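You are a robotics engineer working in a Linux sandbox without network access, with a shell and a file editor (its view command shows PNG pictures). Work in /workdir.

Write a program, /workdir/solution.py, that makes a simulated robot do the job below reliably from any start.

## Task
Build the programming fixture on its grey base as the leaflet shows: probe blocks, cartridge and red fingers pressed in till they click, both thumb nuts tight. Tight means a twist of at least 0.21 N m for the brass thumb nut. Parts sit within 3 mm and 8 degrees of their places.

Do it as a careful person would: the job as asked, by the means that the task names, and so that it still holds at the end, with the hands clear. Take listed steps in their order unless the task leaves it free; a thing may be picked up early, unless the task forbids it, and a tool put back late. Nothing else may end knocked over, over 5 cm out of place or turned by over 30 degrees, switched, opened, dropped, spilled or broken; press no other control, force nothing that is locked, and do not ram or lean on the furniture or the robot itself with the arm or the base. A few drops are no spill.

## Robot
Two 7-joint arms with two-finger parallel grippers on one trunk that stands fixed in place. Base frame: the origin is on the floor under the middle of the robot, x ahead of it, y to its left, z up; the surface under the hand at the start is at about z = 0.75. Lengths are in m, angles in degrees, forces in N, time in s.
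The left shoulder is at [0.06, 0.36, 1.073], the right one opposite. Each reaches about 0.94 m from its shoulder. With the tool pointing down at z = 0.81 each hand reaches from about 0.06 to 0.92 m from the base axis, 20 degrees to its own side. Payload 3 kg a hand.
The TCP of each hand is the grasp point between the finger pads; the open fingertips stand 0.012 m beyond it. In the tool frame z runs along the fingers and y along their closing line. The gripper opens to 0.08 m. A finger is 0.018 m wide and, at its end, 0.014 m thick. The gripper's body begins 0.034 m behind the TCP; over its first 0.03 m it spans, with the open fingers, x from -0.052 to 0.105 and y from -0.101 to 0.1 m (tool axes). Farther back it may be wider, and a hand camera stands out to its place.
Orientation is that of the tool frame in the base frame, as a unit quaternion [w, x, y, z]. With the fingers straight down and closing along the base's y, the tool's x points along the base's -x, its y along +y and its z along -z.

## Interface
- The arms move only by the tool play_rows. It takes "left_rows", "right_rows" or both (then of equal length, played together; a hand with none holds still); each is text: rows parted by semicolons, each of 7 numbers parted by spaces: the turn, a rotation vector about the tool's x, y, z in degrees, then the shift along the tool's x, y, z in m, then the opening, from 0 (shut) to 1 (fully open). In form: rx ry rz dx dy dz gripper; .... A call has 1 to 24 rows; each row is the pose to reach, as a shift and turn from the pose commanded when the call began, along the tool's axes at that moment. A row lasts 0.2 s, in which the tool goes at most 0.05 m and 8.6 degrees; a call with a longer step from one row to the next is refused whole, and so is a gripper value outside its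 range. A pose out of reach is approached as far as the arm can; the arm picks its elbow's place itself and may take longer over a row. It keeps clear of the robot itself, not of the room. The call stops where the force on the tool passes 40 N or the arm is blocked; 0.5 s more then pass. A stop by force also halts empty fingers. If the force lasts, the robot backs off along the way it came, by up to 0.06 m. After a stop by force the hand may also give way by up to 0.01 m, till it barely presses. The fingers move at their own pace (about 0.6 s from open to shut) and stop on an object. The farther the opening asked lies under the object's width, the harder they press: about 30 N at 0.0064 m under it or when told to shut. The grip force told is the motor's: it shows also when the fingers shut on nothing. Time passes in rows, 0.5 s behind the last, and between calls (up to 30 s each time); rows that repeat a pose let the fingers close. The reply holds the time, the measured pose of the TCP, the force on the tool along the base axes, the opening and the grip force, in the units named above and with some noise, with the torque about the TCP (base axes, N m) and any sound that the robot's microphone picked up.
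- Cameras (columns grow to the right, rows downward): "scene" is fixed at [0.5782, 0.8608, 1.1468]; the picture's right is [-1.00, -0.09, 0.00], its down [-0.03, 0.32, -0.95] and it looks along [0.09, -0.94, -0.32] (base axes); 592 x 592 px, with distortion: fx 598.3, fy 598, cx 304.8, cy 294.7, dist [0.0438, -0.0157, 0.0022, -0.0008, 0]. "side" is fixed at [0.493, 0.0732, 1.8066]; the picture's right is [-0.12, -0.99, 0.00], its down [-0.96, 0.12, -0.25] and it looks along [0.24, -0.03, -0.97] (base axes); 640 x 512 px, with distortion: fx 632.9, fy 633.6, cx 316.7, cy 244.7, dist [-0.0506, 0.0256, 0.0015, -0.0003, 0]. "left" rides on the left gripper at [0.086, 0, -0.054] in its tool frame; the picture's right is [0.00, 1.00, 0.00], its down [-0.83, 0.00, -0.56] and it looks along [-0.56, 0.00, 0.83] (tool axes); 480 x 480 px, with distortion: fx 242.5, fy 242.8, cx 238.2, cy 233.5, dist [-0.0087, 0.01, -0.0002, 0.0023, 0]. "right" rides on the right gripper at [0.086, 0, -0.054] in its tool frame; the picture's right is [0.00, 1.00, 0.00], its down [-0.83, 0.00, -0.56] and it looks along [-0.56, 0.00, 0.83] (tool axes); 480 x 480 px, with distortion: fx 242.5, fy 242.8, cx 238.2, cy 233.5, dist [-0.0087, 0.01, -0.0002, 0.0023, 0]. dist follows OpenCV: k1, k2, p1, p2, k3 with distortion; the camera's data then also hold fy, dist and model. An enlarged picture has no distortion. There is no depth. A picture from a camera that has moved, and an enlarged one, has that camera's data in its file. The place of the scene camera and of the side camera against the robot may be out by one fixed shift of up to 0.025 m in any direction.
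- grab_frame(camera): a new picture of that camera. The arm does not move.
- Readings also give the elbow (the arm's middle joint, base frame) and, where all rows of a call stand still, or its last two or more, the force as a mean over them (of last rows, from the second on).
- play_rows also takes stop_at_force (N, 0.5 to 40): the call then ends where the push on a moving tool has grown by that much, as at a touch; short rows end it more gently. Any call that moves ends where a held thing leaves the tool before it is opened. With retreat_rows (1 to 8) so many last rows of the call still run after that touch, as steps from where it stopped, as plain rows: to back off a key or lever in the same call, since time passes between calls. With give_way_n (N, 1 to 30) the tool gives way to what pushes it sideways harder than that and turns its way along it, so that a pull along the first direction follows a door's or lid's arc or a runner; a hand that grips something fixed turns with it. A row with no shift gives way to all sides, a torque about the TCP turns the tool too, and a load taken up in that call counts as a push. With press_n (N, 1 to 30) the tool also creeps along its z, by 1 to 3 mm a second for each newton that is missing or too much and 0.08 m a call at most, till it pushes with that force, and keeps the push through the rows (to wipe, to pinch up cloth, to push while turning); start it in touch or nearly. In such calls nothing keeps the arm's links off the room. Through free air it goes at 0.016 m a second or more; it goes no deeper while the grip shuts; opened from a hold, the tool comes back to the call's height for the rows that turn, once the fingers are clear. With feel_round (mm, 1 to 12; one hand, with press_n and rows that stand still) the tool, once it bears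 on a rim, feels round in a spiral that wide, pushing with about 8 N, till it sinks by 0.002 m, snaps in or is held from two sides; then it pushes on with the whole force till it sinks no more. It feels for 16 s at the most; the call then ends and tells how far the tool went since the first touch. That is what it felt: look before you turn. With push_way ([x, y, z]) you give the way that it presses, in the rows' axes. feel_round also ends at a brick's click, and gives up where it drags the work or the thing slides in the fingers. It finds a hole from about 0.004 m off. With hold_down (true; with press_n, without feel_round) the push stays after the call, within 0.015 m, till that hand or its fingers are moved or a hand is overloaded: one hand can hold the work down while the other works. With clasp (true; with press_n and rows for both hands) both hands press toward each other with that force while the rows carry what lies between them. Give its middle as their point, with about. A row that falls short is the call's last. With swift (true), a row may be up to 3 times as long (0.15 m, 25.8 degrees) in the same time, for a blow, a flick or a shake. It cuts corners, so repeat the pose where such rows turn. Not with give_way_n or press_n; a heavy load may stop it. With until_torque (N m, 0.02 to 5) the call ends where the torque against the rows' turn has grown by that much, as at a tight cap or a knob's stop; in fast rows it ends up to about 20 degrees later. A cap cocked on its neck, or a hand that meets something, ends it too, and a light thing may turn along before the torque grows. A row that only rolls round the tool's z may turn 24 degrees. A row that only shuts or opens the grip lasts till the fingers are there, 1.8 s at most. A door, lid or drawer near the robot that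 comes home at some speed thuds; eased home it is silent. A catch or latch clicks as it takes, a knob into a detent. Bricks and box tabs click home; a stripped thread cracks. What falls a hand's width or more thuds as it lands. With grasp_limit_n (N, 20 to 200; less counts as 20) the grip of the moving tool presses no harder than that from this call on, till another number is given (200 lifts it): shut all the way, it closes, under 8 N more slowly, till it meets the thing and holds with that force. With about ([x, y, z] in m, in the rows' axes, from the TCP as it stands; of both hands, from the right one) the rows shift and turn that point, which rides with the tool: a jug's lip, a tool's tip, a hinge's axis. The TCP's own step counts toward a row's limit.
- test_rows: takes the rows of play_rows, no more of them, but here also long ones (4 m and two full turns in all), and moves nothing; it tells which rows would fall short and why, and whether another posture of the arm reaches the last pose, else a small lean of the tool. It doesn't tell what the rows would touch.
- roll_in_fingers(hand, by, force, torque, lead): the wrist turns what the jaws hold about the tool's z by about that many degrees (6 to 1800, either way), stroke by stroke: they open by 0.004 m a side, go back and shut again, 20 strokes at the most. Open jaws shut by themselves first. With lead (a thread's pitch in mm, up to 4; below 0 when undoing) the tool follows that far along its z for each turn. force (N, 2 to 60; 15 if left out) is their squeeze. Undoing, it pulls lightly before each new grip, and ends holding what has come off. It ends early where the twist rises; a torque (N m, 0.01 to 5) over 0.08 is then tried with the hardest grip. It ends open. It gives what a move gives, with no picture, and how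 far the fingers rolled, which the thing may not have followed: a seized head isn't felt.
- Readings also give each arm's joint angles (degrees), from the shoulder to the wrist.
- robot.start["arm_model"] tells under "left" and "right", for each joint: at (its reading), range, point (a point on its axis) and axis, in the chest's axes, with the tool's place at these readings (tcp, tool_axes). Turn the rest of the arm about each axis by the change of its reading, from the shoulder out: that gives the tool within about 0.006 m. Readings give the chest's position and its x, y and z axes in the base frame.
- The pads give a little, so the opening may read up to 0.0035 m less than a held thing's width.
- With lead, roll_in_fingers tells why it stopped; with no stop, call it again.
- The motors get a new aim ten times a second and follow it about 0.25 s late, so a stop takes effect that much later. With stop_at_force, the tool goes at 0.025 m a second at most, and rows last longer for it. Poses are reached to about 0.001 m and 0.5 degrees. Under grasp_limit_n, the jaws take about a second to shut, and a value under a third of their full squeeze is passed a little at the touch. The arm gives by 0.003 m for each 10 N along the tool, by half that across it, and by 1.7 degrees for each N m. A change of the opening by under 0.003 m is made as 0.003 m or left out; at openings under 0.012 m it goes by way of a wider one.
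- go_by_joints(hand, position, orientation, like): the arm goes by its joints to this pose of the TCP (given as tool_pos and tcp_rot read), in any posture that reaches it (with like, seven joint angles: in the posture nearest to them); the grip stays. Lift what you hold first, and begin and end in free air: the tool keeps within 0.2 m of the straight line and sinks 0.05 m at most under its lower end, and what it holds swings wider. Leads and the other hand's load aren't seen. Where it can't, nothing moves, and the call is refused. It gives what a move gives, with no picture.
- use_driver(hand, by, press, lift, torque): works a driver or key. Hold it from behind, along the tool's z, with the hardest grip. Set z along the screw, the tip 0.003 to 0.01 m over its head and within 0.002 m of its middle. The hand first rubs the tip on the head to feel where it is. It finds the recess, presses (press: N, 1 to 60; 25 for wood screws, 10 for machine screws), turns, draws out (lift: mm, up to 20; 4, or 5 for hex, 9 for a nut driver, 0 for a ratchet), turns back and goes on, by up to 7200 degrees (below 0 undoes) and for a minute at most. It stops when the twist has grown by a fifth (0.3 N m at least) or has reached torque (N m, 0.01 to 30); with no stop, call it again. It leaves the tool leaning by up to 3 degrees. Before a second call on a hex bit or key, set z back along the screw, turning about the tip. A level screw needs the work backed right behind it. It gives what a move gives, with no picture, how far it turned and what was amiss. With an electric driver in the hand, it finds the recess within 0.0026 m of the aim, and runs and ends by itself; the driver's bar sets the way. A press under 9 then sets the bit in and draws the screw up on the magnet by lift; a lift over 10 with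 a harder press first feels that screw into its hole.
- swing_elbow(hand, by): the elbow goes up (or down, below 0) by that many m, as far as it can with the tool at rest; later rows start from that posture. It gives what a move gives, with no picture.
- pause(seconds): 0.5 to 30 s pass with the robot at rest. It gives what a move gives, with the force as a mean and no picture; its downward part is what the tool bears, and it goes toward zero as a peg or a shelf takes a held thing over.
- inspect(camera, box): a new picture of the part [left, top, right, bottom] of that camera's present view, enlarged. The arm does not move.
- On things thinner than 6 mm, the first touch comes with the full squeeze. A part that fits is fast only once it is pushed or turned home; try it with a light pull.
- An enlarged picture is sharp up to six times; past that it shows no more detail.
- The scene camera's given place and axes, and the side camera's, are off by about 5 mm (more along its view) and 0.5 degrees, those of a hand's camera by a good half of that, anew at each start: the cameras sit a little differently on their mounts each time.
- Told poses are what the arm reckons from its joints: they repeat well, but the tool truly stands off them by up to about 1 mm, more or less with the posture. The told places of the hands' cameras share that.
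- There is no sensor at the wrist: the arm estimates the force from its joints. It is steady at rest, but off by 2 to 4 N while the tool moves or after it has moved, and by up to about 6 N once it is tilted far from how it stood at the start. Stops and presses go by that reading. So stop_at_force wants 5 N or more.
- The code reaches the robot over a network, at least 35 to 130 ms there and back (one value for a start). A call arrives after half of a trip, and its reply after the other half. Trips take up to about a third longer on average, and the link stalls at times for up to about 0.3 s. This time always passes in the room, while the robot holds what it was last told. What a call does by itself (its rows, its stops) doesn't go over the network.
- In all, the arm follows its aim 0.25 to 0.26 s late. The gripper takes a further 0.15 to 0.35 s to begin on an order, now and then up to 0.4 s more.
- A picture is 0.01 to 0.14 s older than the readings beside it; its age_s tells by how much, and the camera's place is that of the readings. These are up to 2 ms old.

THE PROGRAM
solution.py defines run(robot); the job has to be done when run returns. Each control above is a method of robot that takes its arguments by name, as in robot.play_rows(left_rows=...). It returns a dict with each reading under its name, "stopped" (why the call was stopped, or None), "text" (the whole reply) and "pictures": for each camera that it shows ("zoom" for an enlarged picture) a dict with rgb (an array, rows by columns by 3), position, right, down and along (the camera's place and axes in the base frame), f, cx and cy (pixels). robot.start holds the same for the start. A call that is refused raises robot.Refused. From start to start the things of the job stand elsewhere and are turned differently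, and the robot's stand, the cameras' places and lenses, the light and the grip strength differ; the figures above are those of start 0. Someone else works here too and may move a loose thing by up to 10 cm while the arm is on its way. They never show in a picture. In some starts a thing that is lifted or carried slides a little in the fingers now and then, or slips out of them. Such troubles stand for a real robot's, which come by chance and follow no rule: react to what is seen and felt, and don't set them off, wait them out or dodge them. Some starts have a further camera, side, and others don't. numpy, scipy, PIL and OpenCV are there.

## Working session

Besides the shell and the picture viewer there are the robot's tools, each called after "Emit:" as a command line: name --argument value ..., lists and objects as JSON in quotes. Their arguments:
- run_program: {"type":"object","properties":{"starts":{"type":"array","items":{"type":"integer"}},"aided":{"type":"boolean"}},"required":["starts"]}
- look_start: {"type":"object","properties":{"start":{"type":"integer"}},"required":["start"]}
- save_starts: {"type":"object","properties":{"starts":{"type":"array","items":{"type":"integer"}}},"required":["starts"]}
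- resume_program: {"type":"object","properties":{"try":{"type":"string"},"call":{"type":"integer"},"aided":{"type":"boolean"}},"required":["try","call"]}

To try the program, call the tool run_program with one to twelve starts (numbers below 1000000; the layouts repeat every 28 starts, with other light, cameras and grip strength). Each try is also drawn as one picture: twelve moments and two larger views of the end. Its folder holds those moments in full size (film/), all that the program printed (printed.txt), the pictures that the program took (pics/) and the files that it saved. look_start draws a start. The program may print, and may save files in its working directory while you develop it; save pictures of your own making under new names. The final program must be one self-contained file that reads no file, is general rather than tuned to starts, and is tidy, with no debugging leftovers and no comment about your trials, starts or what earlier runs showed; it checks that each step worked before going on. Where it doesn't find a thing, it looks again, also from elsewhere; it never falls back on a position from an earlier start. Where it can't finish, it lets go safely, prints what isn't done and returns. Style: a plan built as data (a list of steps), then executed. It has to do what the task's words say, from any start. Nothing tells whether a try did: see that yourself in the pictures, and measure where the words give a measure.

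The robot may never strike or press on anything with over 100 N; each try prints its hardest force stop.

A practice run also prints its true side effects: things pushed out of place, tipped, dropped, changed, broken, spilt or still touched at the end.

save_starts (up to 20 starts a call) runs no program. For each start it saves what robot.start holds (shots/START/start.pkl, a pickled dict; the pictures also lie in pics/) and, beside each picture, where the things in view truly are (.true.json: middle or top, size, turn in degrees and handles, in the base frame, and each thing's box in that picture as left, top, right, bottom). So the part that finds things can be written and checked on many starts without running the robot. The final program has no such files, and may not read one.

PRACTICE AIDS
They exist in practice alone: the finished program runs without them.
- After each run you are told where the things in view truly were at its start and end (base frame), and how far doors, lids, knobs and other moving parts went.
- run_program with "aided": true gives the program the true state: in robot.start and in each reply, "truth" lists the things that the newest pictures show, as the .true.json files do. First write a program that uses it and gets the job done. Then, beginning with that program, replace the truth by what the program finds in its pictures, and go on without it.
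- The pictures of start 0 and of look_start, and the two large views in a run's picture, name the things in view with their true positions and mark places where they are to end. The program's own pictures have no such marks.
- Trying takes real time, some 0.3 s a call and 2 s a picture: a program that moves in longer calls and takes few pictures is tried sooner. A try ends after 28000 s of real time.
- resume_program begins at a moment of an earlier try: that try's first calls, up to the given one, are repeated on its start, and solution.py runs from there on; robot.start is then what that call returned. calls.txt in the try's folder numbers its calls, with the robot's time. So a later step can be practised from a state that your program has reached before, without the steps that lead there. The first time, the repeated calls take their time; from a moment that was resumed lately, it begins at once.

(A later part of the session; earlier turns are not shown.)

```bash
cd /workdir && cat src/d_arm.py src/e_scene.py src/f_grips.py
```

```text
# ---------------------------------------------------------------- an arm

FULL_OPENING = 0.08
TOLD_MOUNT = pose((0.0862, 0, -0.054), turn(y=-34.23) @ turn(z=90))
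HAND = [
    Solid([(a * x, b * y, z) for x, y, z in ((19, 93, -34), (22, 101, -42), (30, 102, -100))
           for a in (-1, 1) for b in (-1, 1)]),
    box((-52, -26), (-18, 18), (-85, -43)),
    Solid([(x, y, z) for x, z in ((75, -60), (96, -45), (112, -68), (91, -83)) for y in (-15, 15)]),
    Solid([(x, y, z) for x, z in ((28, -86), (80, -64), (86, -76), (33, -98)) for y in (-8, 8)]),
    box((-48, 48), (-48, 48), (-210, -100)),
]
HAND_CORNERS = np.vstack([solid.corners for solid in HAND])


@functools.cache
def fingers_at(opening):
    solids = []
    for side in (-1, 1):
        inner = side * opening / MM / 2
        solids.append(box((-9, 9), (inner, inner + side * 14), (-6, 12)))
        solids.append(Solid([(a * x, inner + side * y, z) for a in (-1, 1) for x, y, z in (
            (9, 8, -6), (9, 15, -6), (11, 27, -24), (11, 27, -34), (11, 12, -34))]))
    return solids


def camera_axes(picture):
    return Rotation.from_matrix(np.c_[picture["right"], picture["down"], picture["along"]]).as_matrix()


def displacement(hinges, angles):
    """How a chain's end moves when it turns about its hinges, each a point and an axis."""
    return functools.reduce(np.matmul, [turned_about(point, turn(*axis * angle))
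                                        for (point, axis), angle in zip(hinges, angles)], np.eye(4))


class Arm:
    def __init__(self, robot, side):
        self.robot, self.side = robot, side
        self.outward = 1 if side == "left" else -1
        start = robot.start
        chest = pose(start["chest position"], np.transpose(start["chest axes"]))
        self.shoulder = apply(chest, (0.06, 0.36 * self.outward, 0))
        model = start["arm_model"][side]
        self.hinges = list(zip(apply(chest, model["point"]), np.array(model["axis"]) @ chest[:3, :3].T))
        self.first_joints = np.array(model["at"])
        self.joint_errors = np.zeros(7)
        self.anchor = np.eye(4)         # makes this arm agree with the other on where the base is
        self.mount = TOLD_MOUNT
        self.load = self.held = None    # the thing in the fingers, and its pose in the tool frame
        self.clicked = False
        self.read(start)
        self.grip = min(self.opening / FULL_OPENING, 1.0)

    def corrected(self, told, joints, errors):
        """Where the tool truly is if the joints' readings have these errors."""
        angles = joints - self.first_joints
        return displacement(self.hinges, angles + errors) @ inverse(displacement(self.hinges, angles)) @ told

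    def locate(self, position, axes):
        self.told = pose(position, axes)
        self.tool = self.anchor @ self.corrected(self.told, self.joints, self.joint_errors)

    def read(self, reply):
        self.joints = np.array(reply[f"{self.side}_joint angles"])
        w, *vector = reply[f"{self.side}_tcp_rot"]
        self.locate(reply[f"{self.side}_tool_pos"], Rotation.from_quat([*vector, w]).as_matrix())
        self.opening = reply[f"{self.side}_opening"]
        self.force = np.array(reply[f"{self.side}_force"])
        for sound in re.findall(r"\b(snap|click|pop)\b", reply["text"]):
            self.clicked = sound != "pop"
        return reply

    def wait(self):
        self.read(self.robot.pause(seconds=0.5))

    def bearing(self, position):
        return np.degrees(np.arctan2(*(position - self.shoulder)[1::-1]))

    def split(self, tool):
        """A tool pose's swing from upright, and its yaw within the wrist's range."""
        axis = np.cross(-UP, tool[:3, 2])
        swing = axis * np.degrees(np.arctan2(norm(axis), -tool[2, 2])) / max(norm(axis), 1e-9)
        centre = self.bearing(tool[:3, 3]) - 40 * self.outward
        return swing, centre + wrap(yaw_of(turn(*swing).T @ tool[:3, :3]) - centre)

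    def slack(self, tool):
        """How much farther the arm could stretch at a pose; below 0 where it cannot take it."""
        along = tool[:3, 2]
        span = tool[:3, 3] - 0.207 * along - self.shoulder
        across = span - (span @ along) * along
        twist = np.degrees(np.arctan2(-across @ tool[:3, 1], -across @ tool[:3, 0]))
        if abs(wrap(twist + 40 * self.outward)) > 145:
            return -1.0
        return 0.7194 - np.hypot(norm(across) - 0.088, span @ along)

    def play(self, rows, **options):
        text = ";".join(" ".join(f"{value:.5f}" for value in (*rotvec(row[:3, :3]), *row[:3, 3], self.grip))
                        for row in rows)
        return self.read(self.robot.play_rows(**{f"{self.side}_rows": text}, **options))

    def glide(self, goal, stride=0.035, **options):
        """Goes straight to a pose. Returns why it stopped early, if it did."""
        origin = self.tool
        (swing0, yaw0), (swing1, yaw1) = self.split(origin), self.split(goal)
        start, end = np.r_[origin[:3, 3], swing0, yaw0], np.r_[goal[:3, 3], swing1, yaw1]
        count = int(max(norm(end[:3] - start[:3]) / stride, (abs(yaw1 - yaw0) + norm(swing1 - swing0)) / 8)) + 1
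        path = [pose(way[:3], turn(*way[3:6]) @ tool_axes(way[6])) for way in np.linspace(start, end, count + 1)]
        for first in range(1, count + 1, 20):
            back = inverse(path[first - 1])
            stopped = self.play([back @ frame for frame in path[first:first + 20]], **options)["stopped"]
            if stopped:
                return stopped
        return None

    def move(self, goal, stride=0.035, **options):
        stopped = self.glide(goal, stride, **options)
        if stopped:
            raise Trouble(f"the {self.side} arm stopped: {stopped}")

    def settle(self, goal, points=((0, 0, 0),), tolerance=0.3 * MM):
        """Nudges the tool, against the joints' friction, till points that ride with it are in place."""
        for attempt in range(10):
            errors = apply(goal, points) - apply(self.tool, points)
            twist = rotvec(goal[:3, :3] @ self.tool[:3, :3].T)
            if norm(errors * [1, 1, 0.5]).max() < tolerance * (1 + attempt / 8) and norm(twist) < 0.6:
                return
            gain = 0.9 if norm(errors).max() > 1.5 * MM else 0.55
            if len(points) == 1 and norm(twist) < 0.45:
                twist = np.zeros(3)
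            swing = turned_about(apply(self.tool, points).mean(axis=0), turn(*gain * twist))
            if self.glide(pose(gain * errors.mean(axis=0)) @ swing @ self.tool, stop_at_force=12):
                return

    def set_opening(self, opening, **options):
        self.grip = min(opening / FULL_OPENING, 1.0)
        return self.play([np.eye(4)] * 3, **options)

    def view(self, picture):
        self.locate(self.told[:3, 3], camera_axes(picture) @ TOLD_MOUNT[:3, :3].T)
        return View(picture, self.tool @ self.mount, [(self.tool, fingers_at(self.opening) + HAND[:1], 0.4 * MM)])

    def look(self):
        return self.view(self.robot.grab_frame(camera=self.side)["pictures"][self.side])

    def look_at(self, points, margin):
        """An enlarged view of the points, with a margin round them."""
        lens = View(self.robot.start["pictures"][self.side], self.tool @ self.mount)
        pixels = lens.project(np.reshape(points, (-1, 3))).clip(0, lens.size)
        low, high = pixels.min(axis=0), pixels.max(axis=0)
        half = (high - low).max() / 2 + margin * lens.scale(np.reshape(points, (-1, 3)).mean(axis=0))
        half = int(np.clip(half, 40, lens.size.min() / 2 - 4))
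        u, v = ((low + high) / 2).clip(half, lens.size - half).astype(int).tolist()
        reply = self.robot.inspect(camera=self.side, box=[u - half, v - half, u + half, v + half])
        return self.view(reply["pictures"]["zoom"])


# ---------------------------------------------------------------- what stands where

WORK_AREA = np.array([(0.46, -0.62), (0.98, 0.62)])
LEAFLET_X = 0.88    # what seems to lie on the table beyond this is printed on the leaflet
ON_PLANE = (0.01, 0.01, 10, 10, 10, 0.01)
NEAR_PLANE = (0.05, 0.05, 10, 5, 5, 1)
ANYHOW = (12, 12, 12, 10, 10, 10)
PATCHES = sorted((np.array((x, y, 0)) * 0.05 for x in range(-3, 4) for y in range(-3, 4)), key=norm)[:29]


def in_work_area(points):
    return ((points[..., :2] > WORK_AREA[0]) & (points[..., :2] < WORK_AREA[1])).all(axis=-1)


def colour_mask(rgb, white, colour):
    hsv = cv2.cvtColor((rgb / white).astype(np.float32), cv2.COLOR_RGB2HSV)
    hsv[..., 0] = wrap(hsv[..., 0] - 120) + 120
    low, high = np.transpose(colour)
    return ((hsv >= low) & (hsv <= high)).all(axis=-1)


def silhouette(view, thing):
    mask = np.zeros(view.rgb.shape[:2], np.uint8)
    for solid in thing.kind.shape.solids:
        pixels = view.project(apply(thing.frame, solid.corners)).round().astype(np.int32)
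        cv2.fillConvexPoly(mask, cv2.convexHull(pixels), 1)
    return mask > 0


def contact_pixels(view, height):
    """The 24 gold contacts in the order of CONTACTS, or None unless all of them show."""
    gold = ndimage.gaussian_filter(view.rgb[..., 0] - view.rgb[..., 2], 0.6)
    gold -= np.median(gold)
    labels, count = ndimage.label(gold > np.maximum(35, 0.55 * ndimage.maximum_filter(gold, 9)))
    areas = np.bincount(labels.ravel())
    kept = [label for label in range(1, count + 1) if 8 < areas[label] < 500]
    if len(kept) < 24:
        return None
    pixels = np.array(ndimage.center_of_mass(gold.clip(min=0), ndimage.maximum_filter(labels, 3), kept))[:, ::-1]
    points = view.on_plane(pixels, height * UP)
    linked = np.linalg.matrix_power(norm(points[:, None] - points) < 5.5 * MM, 16)
    strips = [np.flatnonzero(row) for row in np.unique(linked, axis=0) if row.sum() == 8]
    if len(strips) != 3:
        return None
    strips.sort(key=lambda strip: norm(np.ptp(points[strip], axis=0)))
    along = points @ np.cross(points[strips[2]].mean(axis=0) - points[np.ravel(strips)].mean(axis=0), UP)
    order = [group[np.argsort(along[group])] for group in (np.ravel(strips[:2]), strips[2])]
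    return pixels[np.concatenate(order)]


@dataclass
class Sighting:
    """A view of the base's contacts, with the arm's readings."""
    view: View
    pixels: np.ndarray
    told: np.ndarray
    joints: np.ndarray

    def misses(self, tool, mount, base):
        local = apply(inverse(tool @ mount) @ base, CONTACTS)
        return (self.view.centre + self.view.focal * local[:, :2] / local[:, 2:] - self.pixels).ravel()

    def weights(self, base):
        """Weighs the misses, allowing for the pixels' noise and for the slight play of the whole hand."""
        plays = [pose(play[:3], turn(*play[3:])) for play in np.eye(7, 6, -1) * np.repeat([0.12 * MM, 0.02], 3)]
        misses = np.array([self.misses(self.told @ play, TOLD_MOUNT, base) for play in plays])
        slopes = misses[1:] - misses[0]
        return np.linalg.inv(np.linalg.cholesky(slopes.T @ slopes + 0.01 * np.eye(self.pixels.size)))


def solve_arm(arm, sightings, table):
    """The camera's true mount, the joints' errors and the base's pose; None if the sightings disagree."""
    seen = sightings[0].view.on_plane(sightings[0].pixels, (table + CONTACTS[0, 2]) * UP)
    guess = pose((*seen[:16, :2].mean(axis=0), table), turn(z=np.degrees(np.arctan2(*(seen[15] - seen[0])[1::-1]))))
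    weighed = [(sighting, sighting.weights(guess)) for sighting in sightings]
    spread = np.repeat([4 * MM, 0.3, 0.25, 50 * MM, 10], [3, 3, 7, 3, 1])

    def unpack(values):
        shift, swing, errors, place, (yaw,) = np.split(values * spread, [3, 6, 13, 16])
        return TOLD_MOUNT @ pose(shift, turn(*swing)), errors, guess @ pose(place, turn(z=yaw))

    def misses(values):
        mount, errors, base = unpack(values)
        return np.array([weights @ sighting.misses(arm.corrected(sighting.told, sighting.joints, errors), mount, base)
                         for sighting, weights in weighed])

    while len(weighed) >= 8:
        values = least_squares(lambda values: np.r_[values, misses(values).ravel()], np.zeros(17), max_nfev=6).x
        scatter = misses(values).std(axis=1)
        if scatter.max() < min(2.2 * np.median(scatter), 6):
            return unpack(values)
        del weighed[scatter.argmax()]
    return None


class Scene:
    """The things found so far."""

    def __init__(self):
        self.table = 0.75
        self.things = []
        self.last_seen = None    # where a thing was before it went missing
        self.bumps = []          # where the fingers have met something unseen

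    def all(self, kind):
        return [thing for thing in self.things if thing.kind is kind]

    def missing(self, kinds=KINDS):
        return [kind for kind in kinds if len(self.all(kind)) < kind.count]

    def forget(self, thing):
        self.last_seen = np.array((*thing.middle[:2], self.table + 0.03))
        self.things = [other for other in self.things if other is not thing]

    def cloud(self, without=None):
        clouds = [apply(thing.frame, thing.kind.shape.cloud) for thing in self.things if thing is not without]
        return np.vstack([np.zeros((0, 3)), *clouds, *self.bumps])

    def look_at(self, arm, thing, margin, points=None):
        """An enlarged view of a thing that knows what else is in the way."""
        view = arm.look_at(apply(thing.frame, thing.kind.shape.corners) if points is None else points, margin)
        if arm.load:
            arm.load.frame = arm.tool @ arm.held
        view.blockers += [(other.frame, other.kind.shape.bulk, (0.5 if other is arm.load else -0.7) * MM)
                          for other in self.things if other is not thing
                          and norm(other.middle - thing.middle) < 0.06 + other.kind.shape.size.max() / 2
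                          + thing.kind.shape.size.max() / 2]
        return view

    def floor_under(self, kind, point):
        """The height at which a thing of this kind would stand at a point."""
        floors = [self.table]
        for thing in self.things:
            if kind.widths and not thing.kind.small and thing.covers(point):
                top = thing.kind.shape.solids[0].corners[:, 2].max()
                floors.append(thing.frame[2, 3] + (RAIL_HEIGHT if thing.kind is TRAY and not kind.small else top))
        return max(floors)

    def white(self, view):
        """The table's colour in a wide view."""
        pixels = np.mgrid[0:view.size[0]:8, 0:int(0.6 * view.size[1]):8].reshape(2, -1).T
        pixels = pixels[in_work_area(view.on_plane(pixels.astype(float), self.table * UP))]
        colours = view.rgb[pixels[:, 1], pixels[:, 0]]
        return np.median(colours[colours.min(axis=1) >= np.median(colours.min(axis=1))], axis=0)

    def spots(self, view, white, kind):
        """Places in a wide view where a thing of this kind may be, the likeliest first."""
        if kind.colour:
            mask = colour_mask(view.rgb, white, kind.colour)
            if not kind.widths:
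                mask = ndimage.binary_fill_holes(ndimage.binary_opening(mask, iterations=kind is BASE and 3 or 1))
        else:
            blue = colour_mask(view.rgb, white, BLUE)
            mask = ndimage.binary_closing(blue, iterations=10) & ~blue
        for thing in self.things:
            if thing.kind.widths or not kind.widths:
                mask &= ~ndimage.binary_dilation(silhouette(view, thing), iterations=2)
        groups = ndimage.binary_closing(mask, iterations=25) | mask if kind is TRAY else mask
        labels, count = ndimage.label(groups)
        found = []
        for label in np.flatnonzero(np.bincount(labels.ravel())[1:] >= 8) + 1:
            pixels = np.argwhere(labels == label)[:, ::-1].astype(float)
            lift = kind.shape.solids[0].corners[:, 2].mean() - kind.shank * MM
            point = view.on_plane(pixels.mean(axis=0), (self.table + 0.03 + lift) * UP)[0]
            floor = self.floor_under(kind, point)
            point = view.on_plane(pixels, (floor + lift) * UP)
            point = np.r_[cv2.minAreaRect(point[:, :2].astype(np.float32))[0], point[0, 2]]
            corners = point + kind.shape.solids[0].corners - kind.shape.solids[0].corners.mean(axis=0)
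            ratio = len(pixels) / cv2.contourArea(cv2.convexHull(view.project(corners).astype(np.float32)))
            if 0.25 < ratio < 2.2 and view.shows(point[None])[0]:
                found.append((abs(np.log(ratio)), point - lift * UP))
        return [point for _, point in sorted(found, key=lambda entry: entry[0])][:kind.count + 3]

    def candidates(self, view, white, kind):
        """Where to look for a thing more closely: each a point on the floor and a radius round it."""
        if kind is PIN:
            holes = [(rack, (x, 0, 30)) for rack in self.all(RACK) for x in RACK_HOLES]
            holes += [(plate, (*hole, 6)) for plate in self.all(PLATE) if plate.step for hole in PIN_HOLES]
            points = [apply(holder.frame, MM * np.array(hole)) for holder, hole in holes]
        else:
            points = self.spots(view, white, kind)
        places = [(point, 0.008 + kind.shape.size.max() / 10) for point in points]
        if self.last_seen is not None and kind in (PIN, WHITE_SLEEVE, BLACK_SLEEVE):
            places += [(np.array((*point[:2], self.floor_under(kind, point))), 0.032)
                       for point in self.last_seen + PATCHES]
        return [(point, radius) for point, radius in places if view.shows(point[None] + 5 * MM * UP)[0]]

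    def possible(self, thing):
        """Whether a thing may be where it seems: in the work area, and neither in print nor inside another."""
        point = thing.middle
        if thing.kind.widths:
            printed = point[0] > LEAFLET_X and self.floor_under(thing.kind, point) == self.table
            if printed or any(other.kind.small and norm(other.middle - point) < 0.011 for other in self.things):
                return False
        return in_work_area(point)

    def identify(self, arm, thing, point, radius):
        """Fits a thing to an enlarged view of a place, and returns the share of its edges that agree."""
        kind, shape = thing.kind, thing.kind.shape
        view = self.look_at(arm, thing, 1.25 * radius)
        yaws = np.arange(0, max(kind.period, 1), 6 if kind.small else 2) - kind.period / 2
        guess = match(view, shape, [thing.frame @ pose(axes=turn(z=yaw)) for yaw in yaws], radius)
        thing.frame, share = fit([view], shape, guess, ON_PLANE, reaches=(9, 6, 4, 3))
        if self.last_seen is not None:
            thing.doubt = view
            if share < 0.93:
                guess = match(view, shape, [kind.resting(axes, point) for axes in kind.tumbles()], radius)
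                frame, fallen = fit([view], shape, guess, ANYHOW, reaches=(14, 9, 6, 4, 3))
                if fallen > share + 0.05:
                    thing.frame, share = frame, fallen
        return share

    def survey(self, arm, kinds=KINDS):
        """Looks for the things that are still missing, from where the arm is. Returns the doubtful ones."""
        wide = arm.look()
        white, doubtful = self.white(wide), []
        for kind in self.missing(kinds):
            for point, radius in self.candidates(wide, white, kind):
                thing = Thing(kind, pose(point - kind.shank * MM * UP, turn(z=-90)))
                if not self.missing([kind]) or radius < 0.03 and not self.possible(thing):
                    continue
                share = self.identify(arm, thing, point, radius)
                if share > 0.55 and self.possible(thing):
                    if not thing.doubt:
                        self.things.append(thing)
                        continue
                    doubtful.append((share, thing))
                    if sum(share > 0.85 for share, _ in doubtful) >= kind.count - len(self.all(kind)):
                        break
        return [thing for _, thing in sorted(doubtful, key=lambda entry: -entry[0])][:5]

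    def verify(self, arm, thing):
        """Adds a doubtful thing if a view from elsewhere bears it out."""
        shape, first = thing.kind.shape, thing.middle
        sight = first - thing.doubt.camera[:3, 3]
        guesses = [pose(sight * depth * MM / norm(sight)) @ thing.frame for depth in range(-36, 37, 4)]
        view = self.look_at(arm, thing, 3 * MM, [apply(guess, shape.corners) for guess in guesses[::18]])
        guess = match(view, shape, guesses, 3 * MM)
        second = apply(guess, shape.middle)
        guess = pose(triangulate([thing.doubt, view], [first, second]) - second) @ guess
        thing.frame, share = fit([thing.doubt, view], shape, guess, ANYHOW, reaches=(14, 9, 6, 4, 3))
        thing.frame, share = fit([thing.doubt, self.look_at(arm, thing, 6 * MM)], shape, thing.frame, ANYHOW)
        if tilt_of(thing.frame) < (4 if thing.kind.small else 0.7):
            thing.frame = pose(thing.frame[:3, 3], turn(z=yaw_of(thing.frame)))
        if share > 0.62 and self.possible(thing):
            self.things.append(thing)

    def measure(self, arm, thing, radius, earlier=()):
        """Measures a thing anew from close by. Returns the views used, or None if it isn't there."""
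        view = self.look_at(arm, thing, radius + 2 * MM)
        shape = thing.kind.shape
        frame, share = fit([view], shape, match(view, shape, [thing.frame], radius), ON_PLANE)
        views = [view]
        if earlier:
            middle = apply(frame, shape.middle)
            crossing = triangulate([earlier[-1], view], [thing.middle, middle])
            both, agreement = fit([*earlier, view], shape, pose(crossing - middle) @ frame, NEAR_PLANE)
            if agreement > max(share - 0.15, 0.6):
                frame, share, views = both, agreement, [*earlier, view]
        if share < 0.45:
            return None
        thing.frame = frame
        return views
# ---------------------------------------------------------------- choosing grips

SPARE = 7 * MM    # how much wider than a part the fingers open


@dataclass
class Transfer:
    """One arm's way to take a thing and set it down elsewhere."""
    cost: float
    arm: Arm
    grasp: np.ndarray    # the tool's pose in the thing's frame
    width: float
    goal: np.ndarray     # the thing's pose at the end


def clearance(tool, opening, cloud, table):
    """The least distance from the hand to the points, the table and the leaflet behind the work."""
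    fingertips = min(apply(tool, solid.corners)[:, 2].min() for solid in fingers_at(opening))
    if fingertips < table - MM:
        return 0.0
    local = apply(inverse(tool), cloud)
    beside = local[(cloud[:, 2] > fingertips - 0.8 * MM) & (norm(local) < 0.07)]
    corners = apply(tool, HAND_CORNERS)
    above = local[cloud[:, 2] > corners[:, 2].min() - 0.012]
    behind = max(tool[0, 3] + 0.04, 0.85) - (corners[:, 0] - 0.6 * (corners[:, 2] - table)).max()
    gaps = [solid.distance(beside) + 2 * MM for solid in fingers_at(opening)]
    gaps += [solid.distance(above) for solid in HAND]
    return np.concatenate([*gaps, [behind, corners[:, 2].min() - table]]).min()


def reachable(arm, tool, cloud, table):
    return arm.slack(tool) > 2 * MM and clearance(tool, arm.opening + SPARE, cloud, table) > 1.5 * MM


def pose_cost(arm, tool, width, cloud, table):
    """How awkward a tool pose is; infinite where it is out of reach or hits something."""
    slack = arm.slack(tool)
    if slack < 6 * MM:
        return np.inf
    gap = clearance(tool, width + SPARE, cloud, table)
    if gap < 3 * MM:
        return np.inf
    twist = arm.split(tool)[1] - arm.bearing(tool[:3, 3])
    sight = apply(tool, np.linspace(TOLD_MOUNT[:3, 3], (0.03, 0, -0.01), 12))
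    blocked = norm(cloud[cloud[:, 2] > sight[-1, 2] - 0.012, None] - sight).min(initial=1) < 0.012
    return (max(25 - slack / MM, 0) / 9) ** 2 + (max(10 - gap / MM, 0) / 3) ** 2 + (twist / 90) ** 2 + 2 * blocked


def grasp_pose(yaw, lean, offset, fingertips):
    """The tool's pose in an upright part's frame, with the pads' lower halves on its axis."""
    axes = tool_axes(yaw, lean)
    position = turn(z=yaw) @ (offset * MM, 0, 0) - 7 * MM * axes[:, 2]
    position[2] = MM * (fingertips - 12 * axes[2, 2] + 8 * abs(axes[2, 0]))
    return pose(position, axes)


def sides_of(kind):
    """The yaws in a part's frame from which it can be taken, grouped by its width between the fingers."""
    if kind.period:
        return [([90 * index + yaw for yaw in (0, 180)], width * MM) for index, width in enumerate(kind.widths)]
    return [(range(0, 360, 10), kind.widths[0] * MM)]


def near(cloud, point, kind):
    return cloud[norm(cloud[:, :2] - point[:2]) < 0.14 + max(kind.offsets) * MM]


def best_transfer(arm, kind, start, goal, cloud, table, upright=False, height=0.0):
    """The least awkward transfer between two poses, let go at a height over the second."""
    clouds = [near(cloud, frame[:3, 3], kind) for frame in (start, goal)]
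    best = Transfer(np.inf, arm, None, 0.0, goal)
    depths = sorted({kind.fingertips, max(kind.fingertips, 1)})
    for lean in [0] if upright else sorted(range(-32, 33, 4), key=abs):
        for (yaws, width), offset, fingertips in itertools.product(sides_of(kind), kind.offsets, depths):
            cost = (lean / 16) ** 2 + (offset / 40) ** 2 + 2 * (fingertips - kind.fingertips)
            if cost > best.cost:
                continue
            grasps = [grasp_pose(yaw, lean, offset, fingertips) for yaw in yaws]
            taking = [pose_cost(arm, start @ grasp, width, clouds[0], table) for grasp in grasps]
            if cost + min(taking) > best.cost:
                continue
            setting = [pose_cost(arm, raised(goal @ grasp, height), width, clouds[1], table) for grasp in grasps]
            cost += min(taking) + min(setting)
            if cost < best.cost:
                grasp = grasps[np.argmin(taking)]
                best = Transfer(cost, arm, grasp, width, goal @ grasps[np.argmin(setting)] @ inverse(grasp))
    return best


def tumbled_grasps(thing):
    """Ways to take a fallen thing: their cost, the grasp, the width, and how the thing is set down."""
    kind, up, corners = thing.kind, thing.frame[2, :3], thing.kind.shape.corners
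    yaws = range(0, 360, 180 // len(kind.widths)) if kind.period else np.degrees(np.arctan2(up[1], up[0])) + (0, 180)
    for quarters, yaw, lean in itertools.product((0, 1, -1, 2), yaws, range(-48, 49, 6)):
        square = tool_axes(yaw, lean + 90 * quarters)
        attitude = tool_axes(180 * (quarters < 0), lean) @ square.T
        for skew in range(-80, 81, 20) if quarters and up @ attitude[2] > 0.85 else [0]:
            axes = turn(*skew * up) @ square
            if up @ axes[:, 2] > -0.63 or abs(up @ axes[:, 1]) > 0.45:
                continue
            pad = kind.shape.solids[0].corners.mean(axis=0)
            for way, margin in ((up, 0.9), (attitude[2], 0.9 if quarters else 1.4 + kind.shank / 2)):
                lowest = pad @ way - 9 * MM * abs(way @ axes[:, ::2]).sum()
                pad = pad + way * max((corners @ way).min() + margin * MM - lowest, 0)
            cost = 30 * abs(quarters) + (lean / 30) ** 2 + abs(skew) / 8
            yield cost, pose(pad - 3 * MM * axes[:, 2], axes), np.ptp(corners @ axes[:, 1]), attitude


def best_righting(arms, thing, ledges, spots, cloud, table):
    """The least awkward transfer that stands a fallen thing up, or else lays it ready for that.

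    The hand turns a thing by a quarter from leaning back to leaning forward. Leaning forward
    dips its camera under the thing's foot, which is why that end of the turn is on a ledge.
    """
    kind, yaws = thing.kind, range(0, 360, 20)

    def readiest(places, lean):
        return min(itertools.product(places, yaws), key=lambda option: pose_cost(
            arms[0], pose(option[0] + 0.016 * UP, tool_axes(option[1] + 180 * (lean > 0), lean)),
            max(kind.widths) * MM, near(cloud, option[0], kind), table))

    standing = list(itertools.product(ledges if kind.shank else ledges + spots[:6], yaws))
    lying = [readiest(spots, -48)] + ([readiest(ledges, 42)] if tilt_of(thing.frame) > 135 else [])
    best = Transfer(np.inf, arms[0], None, 0.0, thing.frame)
    around = near(cloud, thing.middle, kind)
    for (cost, grasp, width, attitude), arm in itertools.product(tumbled_grasps(thing), arms):
        if cost < best.cost:
            cost += pose_cost(arm, thing.frame @ grasp, width, around, table)
        upright = tilt_of(attitude) < 1
        for place, yaw in (standing if upright else lying) if cost < best.cost else []:
            goal = kind.resting(turn(z=yaw) @ attitude, place)
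            tool = raised(goal @ grasp, kind.shank / 2 * MM * upright)
            total = cost + pose_cost(arm, tool, width, near(cloud, place, kind), table)
            if total < best.cost:
                best = Transfer(total, arm, grasp, width, goal)
    return best
```

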